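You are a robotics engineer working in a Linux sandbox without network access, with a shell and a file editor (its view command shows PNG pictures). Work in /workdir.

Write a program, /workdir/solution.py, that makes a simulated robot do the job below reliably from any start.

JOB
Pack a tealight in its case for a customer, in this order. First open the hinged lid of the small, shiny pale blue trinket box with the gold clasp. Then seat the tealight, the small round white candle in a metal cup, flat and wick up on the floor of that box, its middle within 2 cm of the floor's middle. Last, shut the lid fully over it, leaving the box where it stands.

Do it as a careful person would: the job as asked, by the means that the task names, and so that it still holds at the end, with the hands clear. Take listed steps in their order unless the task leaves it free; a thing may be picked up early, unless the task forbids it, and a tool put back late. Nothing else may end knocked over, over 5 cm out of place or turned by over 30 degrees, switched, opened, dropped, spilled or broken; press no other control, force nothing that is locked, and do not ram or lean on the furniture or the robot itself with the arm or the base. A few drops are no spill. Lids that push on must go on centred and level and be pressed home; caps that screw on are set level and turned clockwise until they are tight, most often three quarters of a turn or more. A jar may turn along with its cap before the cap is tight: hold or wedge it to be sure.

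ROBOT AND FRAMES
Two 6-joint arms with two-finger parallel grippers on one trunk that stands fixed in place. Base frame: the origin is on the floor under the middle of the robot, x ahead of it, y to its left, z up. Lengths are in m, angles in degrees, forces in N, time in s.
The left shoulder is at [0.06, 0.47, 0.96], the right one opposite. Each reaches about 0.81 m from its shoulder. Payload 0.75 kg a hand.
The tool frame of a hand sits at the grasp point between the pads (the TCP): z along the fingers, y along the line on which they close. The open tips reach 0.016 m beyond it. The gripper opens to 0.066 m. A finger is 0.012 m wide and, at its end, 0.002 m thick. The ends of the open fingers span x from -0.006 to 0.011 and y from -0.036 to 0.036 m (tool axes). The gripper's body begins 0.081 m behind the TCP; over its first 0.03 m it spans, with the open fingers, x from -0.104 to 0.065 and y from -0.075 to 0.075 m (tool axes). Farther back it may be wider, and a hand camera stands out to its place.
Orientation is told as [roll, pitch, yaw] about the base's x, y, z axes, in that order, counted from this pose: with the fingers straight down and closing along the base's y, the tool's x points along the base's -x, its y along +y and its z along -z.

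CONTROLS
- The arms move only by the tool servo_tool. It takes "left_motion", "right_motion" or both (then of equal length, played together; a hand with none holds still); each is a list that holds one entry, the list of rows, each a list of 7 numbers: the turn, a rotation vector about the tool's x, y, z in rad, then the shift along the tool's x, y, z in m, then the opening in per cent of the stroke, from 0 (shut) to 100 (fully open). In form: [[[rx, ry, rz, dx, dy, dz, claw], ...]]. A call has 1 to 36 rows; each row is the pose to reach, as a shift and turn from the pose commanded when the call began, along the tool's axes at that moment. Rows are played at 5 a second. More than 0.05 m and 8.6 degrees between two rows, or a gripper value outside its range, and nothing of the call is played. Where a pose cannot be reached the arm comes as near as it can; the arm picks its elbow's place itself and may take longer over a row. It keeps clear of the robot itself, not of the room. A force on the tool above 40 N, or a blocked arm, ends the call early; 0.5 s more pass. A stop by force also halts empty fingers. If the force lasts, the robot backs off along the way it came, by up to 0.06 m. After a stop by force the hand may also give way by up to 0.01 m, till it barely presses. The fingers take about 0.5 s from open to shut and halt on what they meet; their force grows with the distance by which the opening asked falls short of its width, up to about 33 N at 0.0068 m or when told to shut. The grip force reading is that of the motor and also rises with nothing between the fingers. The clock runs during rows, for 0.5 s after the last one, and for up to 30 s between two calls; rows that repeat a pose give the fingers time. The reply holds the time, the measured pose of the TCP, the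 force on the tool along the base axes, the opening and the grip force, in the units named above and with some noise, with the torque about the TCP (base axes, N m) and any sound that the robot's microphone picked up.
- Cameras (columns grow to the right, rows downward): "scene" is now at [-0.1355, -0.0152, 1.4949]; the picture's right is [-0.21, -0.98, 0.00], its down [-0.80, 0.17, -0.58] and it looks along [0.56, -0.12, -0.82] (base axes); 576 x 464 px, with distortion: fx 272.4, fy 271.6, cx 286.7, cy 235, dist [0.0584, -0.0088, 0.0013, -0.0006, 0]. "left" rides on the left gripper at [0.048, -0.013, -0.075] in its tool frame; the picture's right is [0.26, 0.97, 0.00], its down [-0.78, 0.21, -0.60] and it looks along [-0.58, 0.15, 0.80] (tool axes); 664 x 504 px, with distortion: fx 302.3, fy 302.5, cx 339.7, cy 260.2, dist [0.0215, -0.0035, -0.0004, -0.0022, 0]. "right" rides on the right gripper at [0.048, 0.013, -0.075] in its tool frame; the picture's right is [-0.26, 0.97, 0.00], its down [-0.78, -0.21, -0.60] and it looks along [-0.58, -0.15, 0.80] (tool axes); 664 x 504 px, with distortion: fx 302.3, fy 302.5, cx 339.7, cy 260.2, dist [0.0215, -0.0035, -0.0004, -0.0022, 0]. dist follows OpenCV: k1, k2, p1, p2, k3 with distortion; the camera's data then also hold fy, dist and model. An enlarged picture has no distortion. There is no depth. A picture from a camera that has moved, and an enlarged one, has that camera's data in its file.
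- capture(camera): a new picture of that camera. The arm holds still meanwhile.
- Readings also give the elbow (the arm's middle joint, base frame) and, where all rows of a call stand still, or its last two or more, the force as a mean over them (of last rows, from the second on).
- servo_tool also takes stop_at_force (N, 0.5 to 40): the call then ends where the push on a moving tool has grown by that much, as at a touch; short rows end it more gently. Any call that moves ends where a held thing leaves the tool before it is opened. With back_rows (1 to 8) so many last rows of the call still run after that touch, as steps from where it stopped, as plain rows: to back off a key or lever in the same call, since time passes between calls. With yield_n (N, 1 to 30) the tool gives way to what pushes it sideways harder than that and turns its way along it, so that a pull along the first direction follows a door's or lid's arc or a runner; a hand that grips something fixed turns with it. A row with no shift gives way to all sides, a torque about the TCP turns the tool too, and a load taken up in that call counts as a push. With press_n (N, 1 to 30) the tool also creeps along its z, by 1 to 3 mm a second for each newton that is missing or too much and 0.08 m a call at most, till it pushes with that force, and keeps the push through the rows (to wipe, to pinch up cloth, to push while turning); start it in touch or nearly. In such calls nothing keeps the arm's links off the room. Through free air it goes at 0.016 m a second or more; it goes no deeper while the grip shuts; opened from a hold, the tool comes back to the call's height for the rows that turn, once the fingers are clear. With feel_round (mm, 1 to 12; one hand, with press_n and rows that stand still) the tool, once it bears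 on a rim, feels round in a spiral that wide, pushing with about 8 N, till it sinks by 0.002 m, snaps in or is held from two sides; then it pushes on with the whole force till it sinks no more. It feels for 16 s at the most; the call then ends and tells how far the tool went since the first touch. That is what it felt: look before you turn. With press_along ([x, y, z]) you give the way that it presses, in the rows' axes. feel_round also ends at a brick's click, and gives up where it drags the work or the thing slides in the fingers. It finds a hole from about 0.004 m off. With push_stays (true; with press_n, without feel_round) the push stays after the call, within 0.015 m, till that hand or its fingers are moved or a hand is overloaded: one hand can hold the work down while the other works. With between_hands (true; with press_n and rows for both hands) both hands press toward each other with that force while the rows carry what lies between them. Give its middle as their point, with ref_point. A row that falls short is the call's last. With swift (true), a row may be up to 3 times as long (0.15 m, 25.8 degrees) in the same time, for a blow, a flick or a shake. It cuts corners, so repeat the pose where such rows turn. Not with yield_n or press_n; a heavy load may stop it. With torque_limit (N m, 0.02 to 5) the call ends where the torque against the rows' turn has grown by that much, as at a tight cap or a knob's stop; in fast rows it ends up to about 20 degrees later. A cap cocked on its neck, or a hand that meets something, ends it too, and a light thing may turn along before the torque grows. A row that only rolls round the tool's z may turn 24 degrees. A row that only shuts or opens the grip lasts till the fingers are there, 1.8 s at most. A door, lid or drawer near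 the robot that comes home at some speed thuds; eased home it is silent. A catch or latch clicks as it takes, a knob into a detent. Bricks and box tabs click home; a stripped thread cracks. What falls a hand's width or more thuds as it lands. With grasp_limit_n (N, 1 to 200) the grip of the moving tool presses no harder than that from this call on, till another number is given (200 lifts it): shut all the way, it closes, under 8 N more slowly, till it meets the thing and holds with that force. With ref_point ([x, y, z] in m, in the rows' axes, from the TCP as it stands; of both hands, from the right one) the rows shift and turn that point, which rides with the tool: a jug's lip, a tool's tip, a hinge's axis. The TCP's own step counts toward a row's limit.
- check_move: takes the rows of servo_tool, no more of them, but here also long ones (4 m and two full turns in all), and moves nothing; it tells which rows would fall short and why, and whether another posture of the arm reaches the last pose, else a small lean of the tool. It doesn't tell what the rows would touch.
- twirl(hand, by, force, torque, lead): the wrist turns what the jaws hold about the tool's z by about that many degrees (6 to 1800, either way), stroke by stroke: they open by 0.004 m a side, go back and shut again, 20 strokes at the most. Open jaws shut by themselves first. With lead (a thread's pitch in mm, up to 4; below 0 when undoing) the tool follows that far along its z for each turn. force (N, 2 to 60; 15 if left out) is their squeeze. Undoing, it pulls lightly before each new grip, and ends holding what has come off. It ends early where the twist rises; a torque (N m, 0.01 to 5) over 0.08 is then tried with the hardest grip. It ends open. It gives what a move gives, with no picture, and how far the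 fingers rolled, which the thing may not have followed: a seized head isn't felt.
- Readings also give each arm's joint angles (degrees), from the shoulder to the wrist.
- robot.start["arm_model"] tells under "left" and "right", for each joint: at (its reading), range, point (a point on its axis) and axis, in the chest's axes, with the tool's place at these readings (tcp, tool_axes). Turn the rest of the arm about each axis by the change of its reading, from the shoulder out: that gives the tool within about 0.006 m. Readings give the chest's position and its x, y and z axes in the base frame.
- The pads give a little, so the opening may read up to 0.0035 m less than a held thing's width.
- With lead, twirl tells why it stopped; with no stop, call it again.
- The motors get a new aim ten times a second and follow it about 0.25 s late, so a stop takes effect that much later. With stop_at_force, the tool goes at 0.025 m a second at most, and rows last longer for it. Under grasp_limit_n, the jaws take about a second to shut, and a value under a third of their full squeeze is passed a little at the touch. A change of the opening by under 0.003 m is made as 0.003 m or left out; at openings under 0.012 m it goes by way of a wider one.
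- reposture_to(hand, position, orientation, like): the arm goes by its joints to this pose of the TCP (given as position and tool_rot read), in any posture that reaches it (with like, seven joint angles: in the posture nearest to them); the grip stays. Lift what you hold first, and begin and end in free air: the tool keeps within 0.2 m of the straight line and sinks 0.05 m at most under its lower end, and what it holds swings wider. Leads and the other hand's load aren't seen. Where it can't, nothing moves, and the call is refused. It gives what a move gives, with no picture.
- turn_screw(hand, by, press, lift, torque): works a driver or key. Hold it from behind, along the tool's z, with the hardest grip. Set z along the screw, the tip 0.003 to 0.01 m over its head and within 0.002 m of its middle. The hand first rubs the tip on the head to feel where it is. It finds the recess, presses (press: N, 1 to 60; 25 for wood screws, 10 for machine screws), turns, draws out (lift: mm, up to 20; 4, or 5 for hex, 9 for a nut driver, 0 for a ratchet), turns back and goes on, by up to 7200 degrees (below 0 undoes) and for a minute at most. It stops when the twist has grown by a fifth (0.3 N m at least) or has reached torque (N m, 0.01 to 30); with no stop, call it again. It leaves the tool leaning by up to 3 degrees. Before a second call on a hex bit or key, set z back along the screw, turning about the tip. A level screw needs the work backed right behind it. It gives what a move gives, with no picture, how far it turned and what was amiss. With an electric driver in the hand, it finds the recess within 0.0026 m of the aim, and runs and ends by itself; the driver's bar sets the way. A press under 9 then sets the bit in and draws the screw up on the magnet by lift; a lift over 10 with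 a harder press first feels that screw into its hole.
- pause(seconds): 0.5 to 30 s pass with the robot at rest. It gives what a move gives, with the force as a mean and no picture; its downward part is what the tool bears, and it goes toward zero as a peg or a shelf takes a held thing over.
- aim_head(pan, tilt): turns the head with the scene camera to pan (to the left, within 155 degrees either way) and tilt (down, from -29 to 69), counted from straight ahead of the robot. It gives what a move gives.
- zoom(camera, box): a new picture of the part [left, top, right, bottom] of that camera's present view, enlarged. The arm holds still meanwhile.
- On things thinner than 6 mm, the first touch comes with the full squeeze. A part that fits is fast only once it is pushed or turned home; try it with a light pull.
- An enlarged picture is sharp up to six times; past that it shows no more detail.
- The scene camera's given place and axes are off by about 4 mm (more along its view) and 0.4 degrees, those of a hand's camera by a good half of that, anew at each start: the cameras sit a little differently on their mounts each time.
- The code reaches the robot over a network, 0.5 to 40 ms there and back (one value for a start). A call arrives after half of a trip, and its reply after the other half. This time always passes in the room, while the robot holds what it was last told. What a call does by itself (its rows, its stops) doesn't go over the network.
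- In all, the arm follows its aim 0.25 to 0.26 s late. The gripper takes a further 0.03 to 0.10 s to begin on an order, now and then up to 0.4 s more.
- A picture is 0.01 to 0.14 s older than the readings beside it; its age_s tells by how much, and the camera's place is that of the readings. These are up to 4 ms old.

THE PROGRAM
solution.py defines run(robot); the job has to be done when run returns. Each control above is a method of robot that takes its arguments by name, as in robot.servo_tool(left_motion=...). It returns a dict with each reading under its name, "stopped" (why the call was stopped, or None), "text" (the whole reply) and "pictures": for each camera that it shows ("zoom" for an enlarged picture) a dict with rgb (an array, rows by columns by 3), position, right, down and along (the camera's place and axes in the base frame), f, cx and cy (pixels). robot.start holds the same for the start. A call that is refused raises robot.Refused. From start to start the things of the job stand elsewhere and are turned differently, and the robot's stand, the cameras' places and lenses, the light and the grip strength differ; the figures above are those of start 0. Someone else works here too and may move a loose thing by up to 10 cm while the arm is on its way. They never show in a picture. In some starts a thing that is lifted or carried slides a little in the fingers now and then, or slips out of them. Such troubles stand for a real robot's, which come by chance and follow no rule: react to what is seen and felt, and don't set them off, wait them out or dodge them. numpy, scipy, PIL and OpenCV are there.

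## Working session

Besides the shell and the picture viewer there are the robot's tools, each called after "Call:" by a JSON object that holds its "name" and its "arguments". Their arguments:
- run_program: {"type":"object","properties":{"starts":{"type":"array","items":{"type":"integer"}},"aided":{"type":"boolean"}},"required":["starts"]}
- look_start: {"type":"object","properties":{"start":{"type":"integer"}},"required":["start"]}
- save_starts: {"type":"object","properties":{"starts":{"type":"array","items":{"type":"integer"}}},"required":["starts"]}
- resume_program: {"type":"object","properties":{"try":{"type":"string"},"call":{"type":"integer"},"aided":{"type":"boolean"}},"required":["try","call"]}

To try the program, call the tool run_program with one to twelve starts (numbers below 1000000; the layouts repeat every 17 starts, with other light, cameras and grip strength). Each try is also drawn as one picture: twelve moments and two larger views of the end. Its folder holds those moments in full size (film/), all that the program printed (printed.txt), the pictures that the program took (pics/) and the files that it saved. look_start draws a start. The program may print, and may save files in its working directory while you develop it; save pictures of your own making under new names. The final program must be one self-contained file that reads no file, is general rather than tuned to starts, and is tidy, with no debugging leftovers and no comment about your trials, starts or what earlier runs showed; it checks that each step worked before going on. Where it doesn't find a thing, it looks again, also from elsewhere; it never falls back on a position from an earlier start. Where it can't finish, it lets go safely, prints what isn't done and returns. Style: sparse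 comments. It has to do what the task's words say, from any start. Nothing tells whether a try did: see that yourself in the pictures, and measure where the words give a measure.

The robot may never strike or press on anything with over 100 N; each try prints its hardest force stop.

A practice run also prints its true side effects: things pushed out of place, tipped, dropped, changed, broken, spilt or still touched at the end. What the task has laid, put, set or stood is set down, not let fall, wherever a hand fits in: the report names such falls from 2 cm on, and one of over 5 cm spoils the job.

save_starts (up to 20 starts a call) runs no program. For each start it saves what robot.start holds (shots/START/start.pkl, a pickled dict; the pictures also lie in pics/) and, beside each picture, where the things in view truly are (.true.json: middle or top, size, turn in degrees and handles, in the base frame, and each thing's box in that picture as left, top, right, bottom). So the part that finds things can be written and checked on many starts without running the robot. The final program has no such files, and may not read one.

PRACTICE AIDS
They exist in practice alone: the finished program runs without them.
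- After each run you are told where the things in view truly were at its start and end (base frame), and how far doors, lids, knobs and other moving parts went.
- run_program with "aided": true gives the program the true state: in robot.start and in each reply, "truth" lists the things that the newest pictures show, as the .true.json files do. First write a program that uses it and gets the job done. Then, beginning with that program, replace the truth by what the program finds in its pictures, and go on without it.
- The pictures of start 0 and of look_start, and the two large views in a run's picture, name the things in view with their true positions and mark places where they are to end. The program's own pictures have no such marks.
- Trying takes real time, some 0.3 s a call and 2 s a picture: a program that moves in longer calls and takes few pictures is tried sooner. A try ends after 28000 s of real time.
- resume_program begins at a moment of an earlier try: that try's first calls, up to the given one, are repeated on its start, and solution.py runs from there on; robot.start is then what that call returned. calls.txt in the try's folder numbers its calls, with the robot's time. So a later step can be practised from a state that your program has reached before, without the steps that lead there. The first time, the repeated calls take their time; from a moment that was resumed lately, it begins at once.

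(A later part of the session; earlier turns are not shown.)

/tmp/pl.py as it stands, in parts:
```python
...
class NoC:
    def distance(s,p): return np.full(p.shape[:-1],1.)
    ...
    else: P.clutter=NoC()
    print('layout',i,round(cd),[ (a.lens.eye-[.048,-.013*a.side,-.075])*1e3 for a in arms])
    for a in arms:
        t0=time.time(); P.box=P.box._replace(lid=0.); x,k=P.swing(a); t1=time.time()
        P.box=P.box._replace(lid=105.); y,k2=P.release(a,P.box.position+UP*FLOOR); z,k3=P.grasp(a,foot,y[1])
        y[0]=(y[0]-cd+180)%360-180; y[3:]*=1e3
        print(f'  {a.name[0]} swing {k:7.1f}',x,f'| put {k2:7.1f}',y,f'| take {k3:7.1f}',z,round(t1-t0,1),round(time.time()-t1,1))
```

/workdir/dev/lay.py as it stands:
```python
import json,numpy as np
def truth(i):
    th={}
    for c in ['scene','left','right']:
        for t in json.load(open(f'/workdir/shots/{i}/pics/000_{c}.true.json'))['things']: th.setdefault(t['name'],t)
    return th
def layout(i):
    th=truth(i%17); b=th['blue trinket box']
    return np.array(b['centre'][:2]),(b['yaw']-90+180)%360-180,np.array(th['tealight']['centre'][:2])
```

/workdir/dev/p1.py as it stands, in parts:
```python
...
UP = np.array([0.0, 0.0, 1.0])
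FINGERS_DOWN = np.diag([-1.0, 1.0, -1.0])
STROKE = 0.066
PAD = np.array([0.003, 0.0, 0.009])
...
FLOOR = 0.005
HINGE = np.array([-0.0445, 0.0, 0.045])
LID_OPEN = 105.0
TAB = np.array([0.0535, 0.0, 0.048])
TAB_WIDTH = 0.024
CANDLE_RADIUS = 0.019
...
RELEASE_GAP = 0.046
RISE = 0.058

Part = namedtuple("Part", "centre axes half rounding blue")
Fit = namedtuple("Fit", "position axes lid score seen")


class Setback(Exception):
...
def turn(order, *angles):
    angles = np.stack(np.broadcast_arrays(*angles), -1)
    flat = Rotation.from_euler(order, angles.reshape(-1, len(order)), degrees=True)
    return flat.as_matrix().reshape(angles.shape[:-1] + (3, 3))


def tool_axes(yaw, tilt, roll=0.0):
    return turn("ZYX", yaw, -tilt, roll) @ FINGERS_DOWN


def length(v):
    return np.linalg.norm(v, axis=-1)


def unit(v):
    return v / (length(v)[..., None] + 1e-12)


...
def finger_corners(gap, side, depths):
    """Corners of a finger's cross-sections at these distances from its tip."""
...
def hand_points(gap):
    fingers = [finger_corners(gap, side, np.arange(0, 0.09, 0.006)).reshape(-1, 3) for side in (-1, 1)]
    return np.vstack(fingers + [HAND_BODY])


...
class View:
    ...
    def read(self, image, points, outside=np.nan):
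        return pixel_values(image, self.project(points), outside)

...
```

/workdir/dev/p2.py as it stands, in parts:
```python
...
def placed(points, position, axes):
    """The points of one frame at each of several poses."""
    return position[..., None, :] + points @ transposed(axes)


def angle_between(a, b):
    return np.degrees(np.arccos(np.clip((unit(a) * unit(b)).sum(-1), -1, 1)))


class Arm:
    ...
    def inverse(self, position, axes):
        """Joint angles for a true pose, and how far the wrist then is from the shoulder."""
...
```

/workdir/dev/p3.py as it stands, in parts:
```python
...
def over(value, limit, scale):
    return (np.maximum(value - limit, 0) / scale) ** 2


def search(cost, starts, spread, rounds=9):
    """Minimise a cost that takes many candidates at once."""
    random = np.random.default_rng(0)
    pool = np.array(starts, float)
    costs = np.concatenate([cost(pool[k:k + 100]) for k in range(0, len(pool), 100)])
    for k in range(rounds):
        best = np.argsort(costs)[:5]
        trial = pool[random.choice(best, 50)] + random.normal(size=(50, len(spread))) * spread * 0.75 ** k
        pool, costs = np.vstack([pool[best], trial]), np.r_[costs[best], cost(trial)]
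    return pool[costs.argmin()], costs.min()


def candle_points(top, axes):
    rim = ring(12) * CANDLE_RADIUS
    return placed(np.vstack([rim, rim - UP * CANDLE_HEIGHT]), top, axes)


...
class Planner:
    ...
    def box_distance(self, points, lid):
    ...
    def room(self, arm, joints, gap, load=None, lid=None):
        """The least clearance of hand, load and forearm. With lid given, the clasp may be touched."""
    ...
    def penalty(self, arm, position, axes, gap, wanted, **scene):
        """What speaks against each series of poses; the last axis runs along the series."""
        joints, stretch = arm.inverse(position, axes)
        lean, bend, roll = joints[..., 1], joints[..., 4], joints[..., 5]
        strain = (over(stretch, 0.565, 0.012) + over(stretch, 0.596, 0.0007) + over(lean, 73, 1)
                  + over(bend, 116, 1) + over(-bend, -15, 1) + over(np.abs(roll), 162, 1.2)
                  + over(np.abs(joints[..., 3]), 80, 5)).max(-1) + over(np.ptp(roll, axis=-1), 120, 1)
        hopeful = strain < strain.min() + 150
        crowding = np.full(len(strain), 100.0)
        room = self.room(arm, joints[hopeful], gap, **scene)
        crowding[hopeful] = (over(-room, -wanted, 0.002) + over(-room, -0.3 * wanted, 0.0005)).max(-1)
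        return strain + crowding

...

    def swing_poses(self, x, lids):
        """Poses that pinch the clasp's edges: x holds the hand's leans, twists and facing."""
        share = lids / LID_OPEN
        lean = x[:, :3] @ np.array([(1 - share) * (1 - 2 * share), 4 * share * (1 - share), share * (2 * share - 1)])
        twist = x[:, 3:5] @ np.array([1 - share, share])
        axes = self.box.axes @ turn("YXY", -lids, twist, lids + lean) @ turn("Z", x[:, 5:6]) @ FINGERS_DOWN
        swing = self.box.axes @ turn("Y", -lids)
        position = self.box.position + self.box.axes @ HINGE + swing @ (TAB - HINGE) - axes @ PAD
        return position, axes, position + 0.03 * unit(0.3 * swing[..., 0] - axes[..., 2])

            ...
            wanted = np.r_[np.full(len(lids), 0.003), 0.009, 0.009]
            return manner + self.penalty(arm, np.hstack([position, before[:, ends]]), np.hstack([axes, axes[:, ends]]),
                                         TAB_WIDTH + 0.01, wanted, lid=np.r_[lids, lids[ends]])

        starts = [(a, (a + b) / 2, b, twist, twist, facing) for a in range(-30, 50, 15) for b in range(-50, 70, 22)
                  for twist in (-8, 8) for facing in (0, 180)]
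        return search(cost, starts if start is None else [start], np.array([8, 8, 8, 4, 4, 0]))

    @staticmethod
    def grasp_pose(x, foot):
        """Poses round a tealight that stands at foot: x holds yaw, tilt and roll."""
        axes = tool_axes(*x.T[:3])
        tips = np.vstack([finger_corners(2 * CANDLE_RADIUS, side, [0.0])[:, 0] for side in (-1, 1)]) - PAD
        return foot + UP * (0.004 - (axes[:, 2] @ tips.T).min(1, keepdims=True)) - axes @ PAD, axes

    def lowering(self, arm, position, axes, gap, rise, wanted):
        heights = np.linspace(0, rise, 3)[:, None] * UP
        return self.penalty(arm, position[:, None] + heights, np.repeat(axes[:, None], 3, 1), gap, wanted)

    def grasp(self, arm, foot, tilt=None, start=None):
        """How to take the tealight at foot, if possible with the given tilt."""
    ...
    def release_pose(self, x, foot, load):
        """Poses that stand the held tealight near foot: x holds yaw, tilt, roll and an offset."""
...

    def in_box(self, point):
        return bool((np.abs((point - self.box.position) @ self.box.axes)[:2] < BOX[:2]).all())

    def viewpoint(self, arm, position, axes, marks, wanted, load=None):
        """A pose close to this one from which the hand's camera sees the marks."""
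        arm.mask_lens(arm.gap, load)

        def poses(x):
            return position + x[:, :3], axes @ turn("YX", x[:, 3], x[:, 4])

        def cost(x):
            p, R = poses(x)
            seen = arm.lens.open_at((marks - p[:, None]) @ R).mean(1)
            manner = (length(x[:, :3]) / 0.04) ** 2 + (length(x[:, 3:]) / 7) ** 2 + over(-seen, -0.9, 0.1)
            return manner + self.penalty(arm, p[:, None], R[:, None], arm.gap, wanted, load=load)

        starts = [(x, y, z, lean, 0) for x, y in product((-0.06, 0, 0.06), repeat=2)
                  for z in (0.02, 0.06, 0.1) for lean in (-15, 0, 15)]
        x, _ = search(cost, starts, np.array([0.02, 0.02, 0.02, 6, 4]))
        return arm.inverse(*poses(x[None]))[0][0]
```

```bash
cd /workdir/dev; cat >> /tmp/pl.py <<'E'
        if 'V' in __import__('os').environ:
            y[0]+=cd; y[3:5]/=1e3
            p,R=P.release_pose(y[None],P.box.position+UP*FLOOR,None); pp=p+np.linspace(0,RISE,3)[:,None]*UP; RR=np.repeat(R,3,0)
            J,S=a.inverse(pp,RR); print('    put stretch',S*1e3,'room',P.room(a,J,RELEASE_GAP)*1e3,J[0])
            pts=placed(hand_points(RELEASE_GAP),pp[0],RR[0]); d=np.minimum(*P.box_distance(pts,105.))-.06*(.016-hand_points(RELEASE_GAP)[:,2]); print('    worst',hand_points(RELEASE_GAP)[d.argmin()]*1e3,d.min()*1e3)
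            lids=np.linspace(0,105,7); p,R,b=P.swing_poses(x[None],lids); J,S=a.inverse(p,R); print('    swing stretch',S[0]*1e3,a.inverse(b,R)[1][0,[0,-1]]*1e3,'room',P.room(a,J,.034,lid=lids)[0]*1e3,'roll',J[0,:,5], 'clutter',P.clutter.distance(placed(hand_points(.034),p,R)).min(-1)[0]*1e3)
E
V=1 python3 /tmp/pl.py 2 5 7 6 1
```

```text
layout 2 54 [array([ 1.1,  1.8, -3. ]), array([-1.5, -0.1, -0.6])]
  l swing   549.5 [55.1 74.9 64.  -2.7  8.4  0. ] | put   147.3 [-143.2   38.8   -6.9    3.3    2.2] | take     0.5 [-119.9   36.8    0. ] 0.2 0.5
    put stretch [573.9 581.8 591. ] room [-2.   3.9 21.6] [-47.5  57.   37.4 -34.2  63.6  53.6]
    worst [13.5 34.6 -8. ] -1.9892486427161116
    swing stretch [607.2 611.8 611.8 609.  606.3 606.4 611.1] [609.8 610. ] room [ 1.8 -0.3  1.   1.6  2.9  2.9  0.3] roll [ -94.4  -95.6  -98.3 -101.2 -103.8 -106.4 -109.5] clutter [ 23.7  13.3  14.2  30.1  59.5  97.2 139. ]
  r swing    19.0 [-13.  -17.3 -20.5   0.3   1.4   0. ] | put   133.5 [-177.1    2.9   -0.9   -4.4   -0.1] | take  3032.1 [72.  75.1 -2. ] 0.6 0.3
    put stretch [567.1 577.2 588.6] room [ 0.2  6.3 26.7] [ 49.   50.5  41.3   0.5  91.3 172.1]
    worst [-85.  24. -92.] 0.2435829058280159
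    swing stretch [580.5 581.3 575.2 562.1 542.7 517.6 488.3] [594.2 498.5] room [-0.3  3.4  3.7  2.2  1.8  3.3  4.7] roll [-5.1 -5.4 -5.8 -6.5 -7.3 -8.2 -8.9] clutter [130.5 152.2 181.7 206.4 227.7 234.6 239. ]
layout 5 52 [array([-1.5, -0.1, -2.4]), array([ 0.7, -1.6,  0.2])]
  l swing   357.3 [42.1 54.5 65.8 -1.  10.8  0. ] | put    25.8 [-155.6   22.     5.6    0.6   -7.7] | take     0.0 [-167.3   22.    -0.1] 0.3 0.5
    put stretch [561.2 570.8 581.7] room [ 2.5 11.9 23.7] [-47.2  50.1  44.3 -15.9  69.   58.8]
    worst [ 18.6 -44.2 -32. ] 2.4865732585091997
    swing stretch [593.7 603.3 606.7 602.9 592.8 578.4 563.1] [601.3 564.2] room [-14.1 -14.1 -14.1 -14.1 -12.2   3.3   1.5] roll [ -88.   -95.5 -100.8 -103.6 -101.   -96.7  -89.9] clutter [-5.  -5.  -5.  -5.  -3.2 20.1 41.5]
  r swing    56.7 [-28.1 -43.4 -53.4   0.2   0.8   0. ] | put   262.1 [130.1 -22.4   2.4   1.7  -0.5] | take   741.0 [60.7 60.9  2.4] 0.5 0.2
    put stretch [585.1 594.2 604.5] room [-10.2  -8.4  -4.5] [  59.6   58.2   30.1  -20.3   81.8 -120.9]
    worst [ -40.   22. -121.] -10.166210817595848
    swing stretch [591.1 575.8 555.  528.9 498.1 463.6 426.9] [596.1 421.2] room [-2.2 -0.8  1.7  3.5  3.2  2.1  1.8] roll [0.8 0.7 0.6 0.4 0.3 0.2 0.5] clutter [ 53.8  59.   71.7  91.9 118.6 147.8 176.2]
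layout 7 86 [array([-0.4, -0.1, -1.6]), array([-1.5,  0.4, -1. ])]
  l swing     8.4 [ 43.3  62.2  81.3  -0.4   6.7 180. ] | put   161.4 [-127.9   38.3   -5.7    2.6    2.7] | take     0.3 [-147.8   36.6    0. ] 0.5 0.5
    put stretch [569.  577.1 586.4] room [-2.3  2.8 21.7] [-54.9  55.4  40.2   3.4  45.8 -12.6]
    worst [ 14.8  26.  -14. ] -2.349028042085245
    swing stretch [565.9 565.4 567.2 569.4 571.9 575.4 581.2] [557.5 564.2] room [2.5 3.  4.1 2.  2.  3.6 1.5] roll [64.2 66.4 67.3 68.4 71.2 77.1 86.6] clutter [ 57.1  57.1  67.9  85.4 103.  105.3 103.4]
  r swing    19.3 [-11.  -28.2 -38.1  -8.9  -1.2   0. ] | put    52.6 [19.4 -8.3 -8.9  0.7  4.8] | take   271.3 [65.2 53.7  0.9] 0.6 0.4
    put stretch [575.9 585.8 596.9] room [ 1.1  8.7 19.4] [ 49.4  53.5  36.2 -11.8  87.5 -56.3]
    worst [-18.   41.8 -26. ] 1.0657609528452197
    swing stretch [584.1 575.9 565.  551.6 535.9 518.2 498.9] [595.2 506.1] room [0.  1.9 3.5 2.8 2.1 1.8 3.1] roll [-38.7 -39.2 -41.4 -45.4 -51.1 -58.  -65.7] clutter [119.9 146.  172.3 154.9 136.2 117.4 100.1]
layout 6 68 [array([-0.3,  0.3, -2.6]), array([-3.3, -1.6,  2.5])]
  l swing     4.7 [ 41.9  59.2  76.1   0.5   3.1 180. ] | put    53.7 [-168.3   24.4    7.     2.4    1.3] | take     0.0 [-178.1   24.4   -0. ] 0.6 0.5
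    put stretch [576.8 586.  596.4] room [ 0.7 13.9 27. ] [-54.5  55.2  35.7 -13.2  67.2  47.1]
    worst [ 18.6 -44.2 -32. ] 0.7151182451299665
    swing stretch [563.3 564.7 567.1 569.2 570.4 571.  571.9] [561.8 564.3] room [2.5 2.8 4.6 2.2 2.  3.7 2. ] roll [77.8 78.4 78.1 78.  79.2 82.3 87.6] clutter [123.9 126.4 133.1 140.3 144.7 149.7 157.6]
  r swing    13.7 [-10.3 -33.5 -57.2  -4.1  -0.2   0. ] | put    16.6 [ 0.9 -5.8 -2.6  1.2  4.3] | take  2145.7 [68.9 73.8 -0.4] 0.7 0.3
    put stretch [575.2 585.1 596.3] room [ 5.1 12.6 22.8] [ 52.8  53.1  36.7  -4.1  95.1 -16.4]
    worst [ 64.  22. -69.] 5.114181397089156
    swing stretch [575.7 556.6 530.3 497.  457.2 412.2 363.6] [590.  361.3] room [0.1 1.9 3.5 3.5 2.5 2.  1.8] roll [-15.3 -15.8 -18.  -22.6 -31.  -45.6 -69.2] clutter [177.6 208.1 221.5 221.9 224.7 230.2 237.3]
layout 1 163 [array([-0.1,  1.6,  2.3]), array([-0.4,  2. ,  1.7])]
  l swing     3.9 [ 34.4  54.6  72.2   0.1  -0.5 180. ] | put    54.3 [172.1  27.6  -2.8   0.8   1.5] | take     0.0 [-29.4  27.7   0. ] 0.7 0.5
    put stretch [578.3 587.2 597.4] room [ 0.7 14.1 26.1] [-55.1  56.2  34.8  12.3  63.9 -32.5]
    worst [ 23.   46.6 -38. ] 0.7343900348950119
    swing stretch [543.9 539.2 540.4 545.3 552.3 560.  567.8] [537.2 555.7] room [2.9 2.4 4.8 2.4 1.9 3.8 3.1] roll [-54.6 -58.9 -62.  -64.4 -67.1 -70.8 -76.1] clutter [256.9 263.7 258.4 242.6 220.5 196.  171.8]
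  r swing     3.9 [ 43.   58.9  71.3   0.6   1.  180. ] | put    14.4 [-175.8   21.4    2.9    0.1   -0. ] | take 24253.3 [60.7 80.  -1.6] 0.7 0.3
    put stretch [573.7 583.2 593.9] room [ 4.3 16.1 27.5] [ 53.7  53.8  37.5 -18.7  77.7  68.3]
    worst [ 18.6  27.  -32. ] 4.349920171986135
    swing stretch [560.9 564.  567.  569.1 570.1 570.1 569.3] [564.6 569.1] room [2.5 2.9 4.6 2.2 2.1 3.8 3.1] roll [88.8 88.4 87.2 86.  85.5 86.2 88.4] clutter [265.3 269.4 258.4 242.5 220.4 195.8 171.5]
```

```bash
cd /workdir/dev; python3 - <<'E'
s=open('p3.py').read()
a=s.index("def search("); b=s.index("def candle_points")
s=s[:a]+'''def search(cost, starts, spread):
    """Minimise a cost that takes many candidates at once, downhill from the best few starts."""
    random = np.random.default_rng(0)
    pool = np.array(starts, float)
    costs = np.concatenate([cost(pool[k:k + 100]) for k in range(0, len(pool), 100)])
    for k, (kept, tries) in enumerate([(12, 8)] * 4 + [(4, 15)] * 4 + [(2, 25)] * 4):
        best = np.argsort(costs)[:kept]
        steps = random.normal(size=(len(best), tries, len(spread))) * spread * 0.82 ** k
        trial = np.hstack([pool[best, None], pool[best, None] + steps])
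        scores = cost(trial.reshape(-1, len(spread))).reshape(len(best), -1)
        pool, costs = trial[range(len(best)), scores.argmin(1)], scores.min(1)
    return costs.min(), pool[costs.argmin()]


'''+s[b:]
s=s.replace("over(stretch, 0.565, 0.012) + over(stretch, 0.596, 0.0007)","over(stretch, 0.57, 0.01) + over(stretch, 0.597, 0.0006)")
a=s.index("    @staticmethod\n    def grasp_pose"); b=s.index("    def in_box")
s=s[:a]+'''    def lowering(self, arm, x, foot, load=None):
        """Poses on the way down to a tealight that stands, or is to stand, at foot.

        x holds yaw, tilt, roll, a lean toward the shoulder at the top, and an offset from foot.
        """
        axes = tool_axes(*x.T[:3])
        tips = np.vstack([finger_corners(2 * CANDLE_RADIUS, side, [0.0])[:, 0] for side in (-1, 1)])
        if load is None:
            middle, height = PAD, 0.004 - (axes[:, 2] @ tips.T).min(1)
        else:
            middle, height = load.mean(0), -(axes[:, 2] @ np.vstack([load, tips]).T).min(1)
        middle_at = foot + np.c_[x[:, 4:], height + axes[:, 2] @ middle]
        share = np.linspace(1, 0, 4)
        about = unit(np.cross(foot - arm.shoulder, UP))
        leans = Rotation.from_rotvec(np.outer(x[:, 3:4] * share, about), degrees=True).as_matrix()
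        axes = leans.reshape(-1, len(share), 3, 3) @ axes[:, None]
        rise = 0.056 if self.in_box(foot) else 0.04
        return middle_at[:, None] + np.outer(share, rise * UP) - axes @ middle, axes

    def handling(self, arm, foot, taking, tilt=None, load=None, start=None):
        """How to take the tealight at foot or set it down there; tilt is that of a matching grasp."""
        gap = STROKE if taking and not self.in_box(foot) else RELEASE_GAP

        def cost(x):
            position, axes = self.lowering(arm, x, foot, load)
            manner = (x[:, 3] / 6) ** 2 + (length(x[:, 4:]) / 0.003) ** 2
            if load is not None:
                manner += (angle_between(axes[:, -1] @ (load[0] - load[12]), UP) / 5) ** 2
            else:
                manner += (x[:, 2] / 4) ** 2 + over(np.abs(x[:, 1]), 35, 4)
                manner += ((x[:, 1] - 15) / 20) ** 2 if tilt is None else ((x[:, 1] - tilt) / 4) ** 2
            return manner + self.penalty(arm, position, axes, gap, 0.009)

        starts = list(product(range(-180, 180, 15), range(-30, 50, 10), [0], [4], [0], [0]))
        leeway = 0 if taking else 0.003
        value, x = search(cost, starts if start is None else [start], np.array([10, 6, 4, 3, leeway, leeway]))
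        return Plan(value, arm, x, *(series[0] for series in self.lowering(arm, x[None], foot, load)))

'''+s[b:]
s=s.replace("x, _ = search(cost, starts, np","_, x = search(cost, starts, np")
a=s.index("    def swing_poses"); b=s.index("    def lowering")
s=s[:a]+'''    def swinging(self, x, lids):
        """Poses that pinch the clasp's edges, with a pose off the clasp at either end.

        x holds the hand's lean at the start, middle and end, its twist at both ends, and its facing.
        """
        share = lids / LID_OPEN
        lean = x[:, :3] @ np.array([(1 - share) * (1 - 2 * share), 4 * share * (1 - share), share * (2 * share - 1)])
        twist = x[:, 3:5] @ np.array([1 - share, share])
        axes = self.box.axes @ turn("YXY", -lids, twist, lids + lean) @ turn("Z", x[:, 5:6]) @ FINGERS_DOWN
        swing = self.box.axes @ turn("Y", -lids)
        position = self.box.position + self.box.axes @ HINGE + swing @ (TAB - HINGE) - axes @ PAD
        position[:, [0, -1]] += 0.03 * unit(0.3 * swing[..., 0] - axes[..., 2])[:, [0, -1]]
        return position, axes

    def swing(self, arm, first, last, start=None):
        """How to carry the lid by its clasp from one angle to another."""
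        def angles(count):
            return np.r_[first, np.linspace(first, last, count), last]

        def cost(x):
            manner = (((x[:, 3:5] / 5) ** 2).sum(1) + ((x[:, 0] - x[:, 2] - 30) / 40) ** 2
                      + ((x[:, 0] - 15) / 25) ** 2 + ((x[:, 0] - 2 * x[:, 1] + x[:, 2]) / 15) ** 2 + 3 * (x[:, 5] == 0))
            wanted = np.r_[0.009, np.full(7, 0.003), 0.009]
            return manner + self.penalty(arm, *self.swinging(x, angles(7)), TAB_WIDTH + 0.006, wanted, lid=angles(7))

        starts = [(a, (a + b) / 2, b, twist, twist, facing) for a in range(-30, 50, 15) for b in range(-50, 70, 22)
                  for twist in (-8, 8) for facing in (0, 180)]
        value, x = search(cost, starts if start is None else [start], np.array([7, 7, 7, 4, 4, 0]))
        return Plan(value, arm, x, *(series[0] for series in self.swinging(x[None], angles(22))))

'''+s[b:]
open('p3.py','w').write(s)
s=open('p1.py').read()
s=s.replace("RISE = 0.058\n","").replace('Fit = namedtuple("Fit", "position axes lid score seen")\n','Fit = namedtuple("Fit", "position axes lid score seen")\nPlan = namedtuple("Plan", "cost arm x position axes")\n')
open('p1.py','w').write(s)
s=open('/tmp/pl.py').read()
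s=s[:s.index("    for a in arms:\n        t0")]+'''    for a in arms:
        t0=time.time(); P.box=P.box._replace(lid=0.); w=P.swing(a,0,102); t1=time.time()
        P.box=P.box._replace(lid=105.); u=P.handling(a,P.box.position+UP*FLOOR,False); k=P.handling(a,foot,True,u.x[1])
        y=u.x.copy(); y[0]=(y[0]-cd+180)%360-180; y[4:]*=1e3
        J,S=a.inverse(u.position,u.axes)
        print(f'  {a.name[0]} swing {w.cost:6.0f}',w.x.round().astype(int),f'| put {u.cost:6.0f}',y.round().astype(int),f'{S.max()*1e3:.0f} {P.room(a,J,RELEASE_GAP).min()*1e3:.1f} | take {k.cost:6.0f}',k.x[:4].round().astype(int),round(t1-t0,1),round(time.time()-t1,1))
'''
s=s.replace(",[ (a.lens.eye-[.048,-.013*a.side,-.075])*1e3 for a in arms]","")
open('/tmp/pl.py','w').write(s)
E
python3 /tmp/pl.py 0 1 2 4 5 6 7 12 13 16
```

```text
layout 0 -92
  l swing     61 [-29 -44 -51   4   4   0] | put    305 [ 6  9  3  9 -1 -1] 605 -8.0 | take      0 [-77   9   0   0] 1.1 1.0
  r swing      1 [ 28  24  21   0  -1 180] | put      3 [ -2 -10   2  -1   1   0] 507 6.6 | take    290 [-108  -25   -6   -3] 1.4 1.0
layout 1 163
  l swing      4 [ 38  54  69   0  -1 180] | put     18 [174  23  -2   9   2  -1] 596 3.5 | take      0 [-4 23  0  0] 1.2 1.2
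  r swing      4 [ 46  60  71   0   1 180] | put      7 [180  22   2   6   0  -1] 580 4.8 | take  29962 [63 83 -9  3] 1.1 0.6
layout 2 54
  l swing    532 [ 61  80  83  -4  12 180] | put    123 [-135   29   -1    9   -5    0] 576 -2.0 | take      0 [ 8 29  0  0] 0.4 1.2
  r swing     18 [-13 -24 -37  -2   0   0] | put     10 [-1 -7 -1  6  2  3] 591 6.2 | take   2954 [67 77 -2  5] 1.3 0.6
layout 4 82
  l swing      4 [  7  28  47   0   0 180] | put      4 [179  22   0   0   1  -1] 563 5.3 | take      0 [-154   22    0    0] 1.3 1.3
  r swing    101 [-39 -50 -67   0   2   0] | put    269 [115 -28  -8  -4   3   3] 604 -11.2 | take     26 [-95 -41   9   7] 0.9 0.7
layout 5 52
  l swing    417 [ 58  54  60  -3   9 180] | put     10 [-177   21    3    6    1    1] 587 4.5 | take      0 [-97  21   0   0] 0.4 1.4
  r swing     57 [-28 -42 -56   0   2   0] | put    308 [31 14  7  6  0  2] 605 -9.9 | take    235 [60 60  1  3] 1.0 0.6
layout 6 68
  l swing      4 [ 43  62  79  -1   2 180] | put     16 [-172   22    4    5    1   -1] 595 3.6 | take      0 [-131   22    0    0] 1.3 1.4
  r swing     13 [-11 -21 -32  -4   0   0] | put      6 [ 1 -9 -2  7  0  0] 582 6.3 | take   1924 [57 75  8  4] 1.4 0.8
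layout 7 86
  l swing      7 [ 43  63  82   0   6 180] | put    127 [-142   41  -11    1    2    3] 577 -1.9 | take      1 [-180   38    0    0] 1.0 1.3
  r swing     19 [-11 -20 -31 -10  -1   0] | put     50 [ 31 -11  -6   1   4  -1] 593 0.5 | take    158 [-134  -47  -13    6] 1.4 1.0
layout 12 112
  l swing      3 [ 34  46  58   0   0 180] | put      7 [180  22   0   5  -2  -1] 585 5.1 | take      0 [-106   22    0    0] 1.4 1.3
  r swing      3 [  0 -20 -40  -1   0 180] | put      3 [ 1 -9 -1  0  0  0] 569 6.3 | take     14 [-97 -20   4   4] 1.4 1.2
layout 13 -78
  l swing     65 [-31 -36 -43   3   5   0] | put    274 [-51  31   5   4  -1   2] 605 -11.1 | take      0 [-127   31    0    0] 1.1 1.1
  r swing      2 [ 33  42  53   0  -1 180] | put      4 [-179   22    0    4    0    0] 570 5.3 | take    304 [56 31 -1 -1] 1.5 1.1
layout 16 154
  l swing      4 [ 43  59  72   0   0 180] | put     22 [177  25  -3   7  -1   3] 596 2.3 | take      0 [22 25  0  0] 1.1 1.2
  r swing      3 [ 38  48  58   0   2 180] | put      4 [-180   22    0    1    1    0] 575 5.3 | take      2 [67 26  0  3] 1.3 1.2
```

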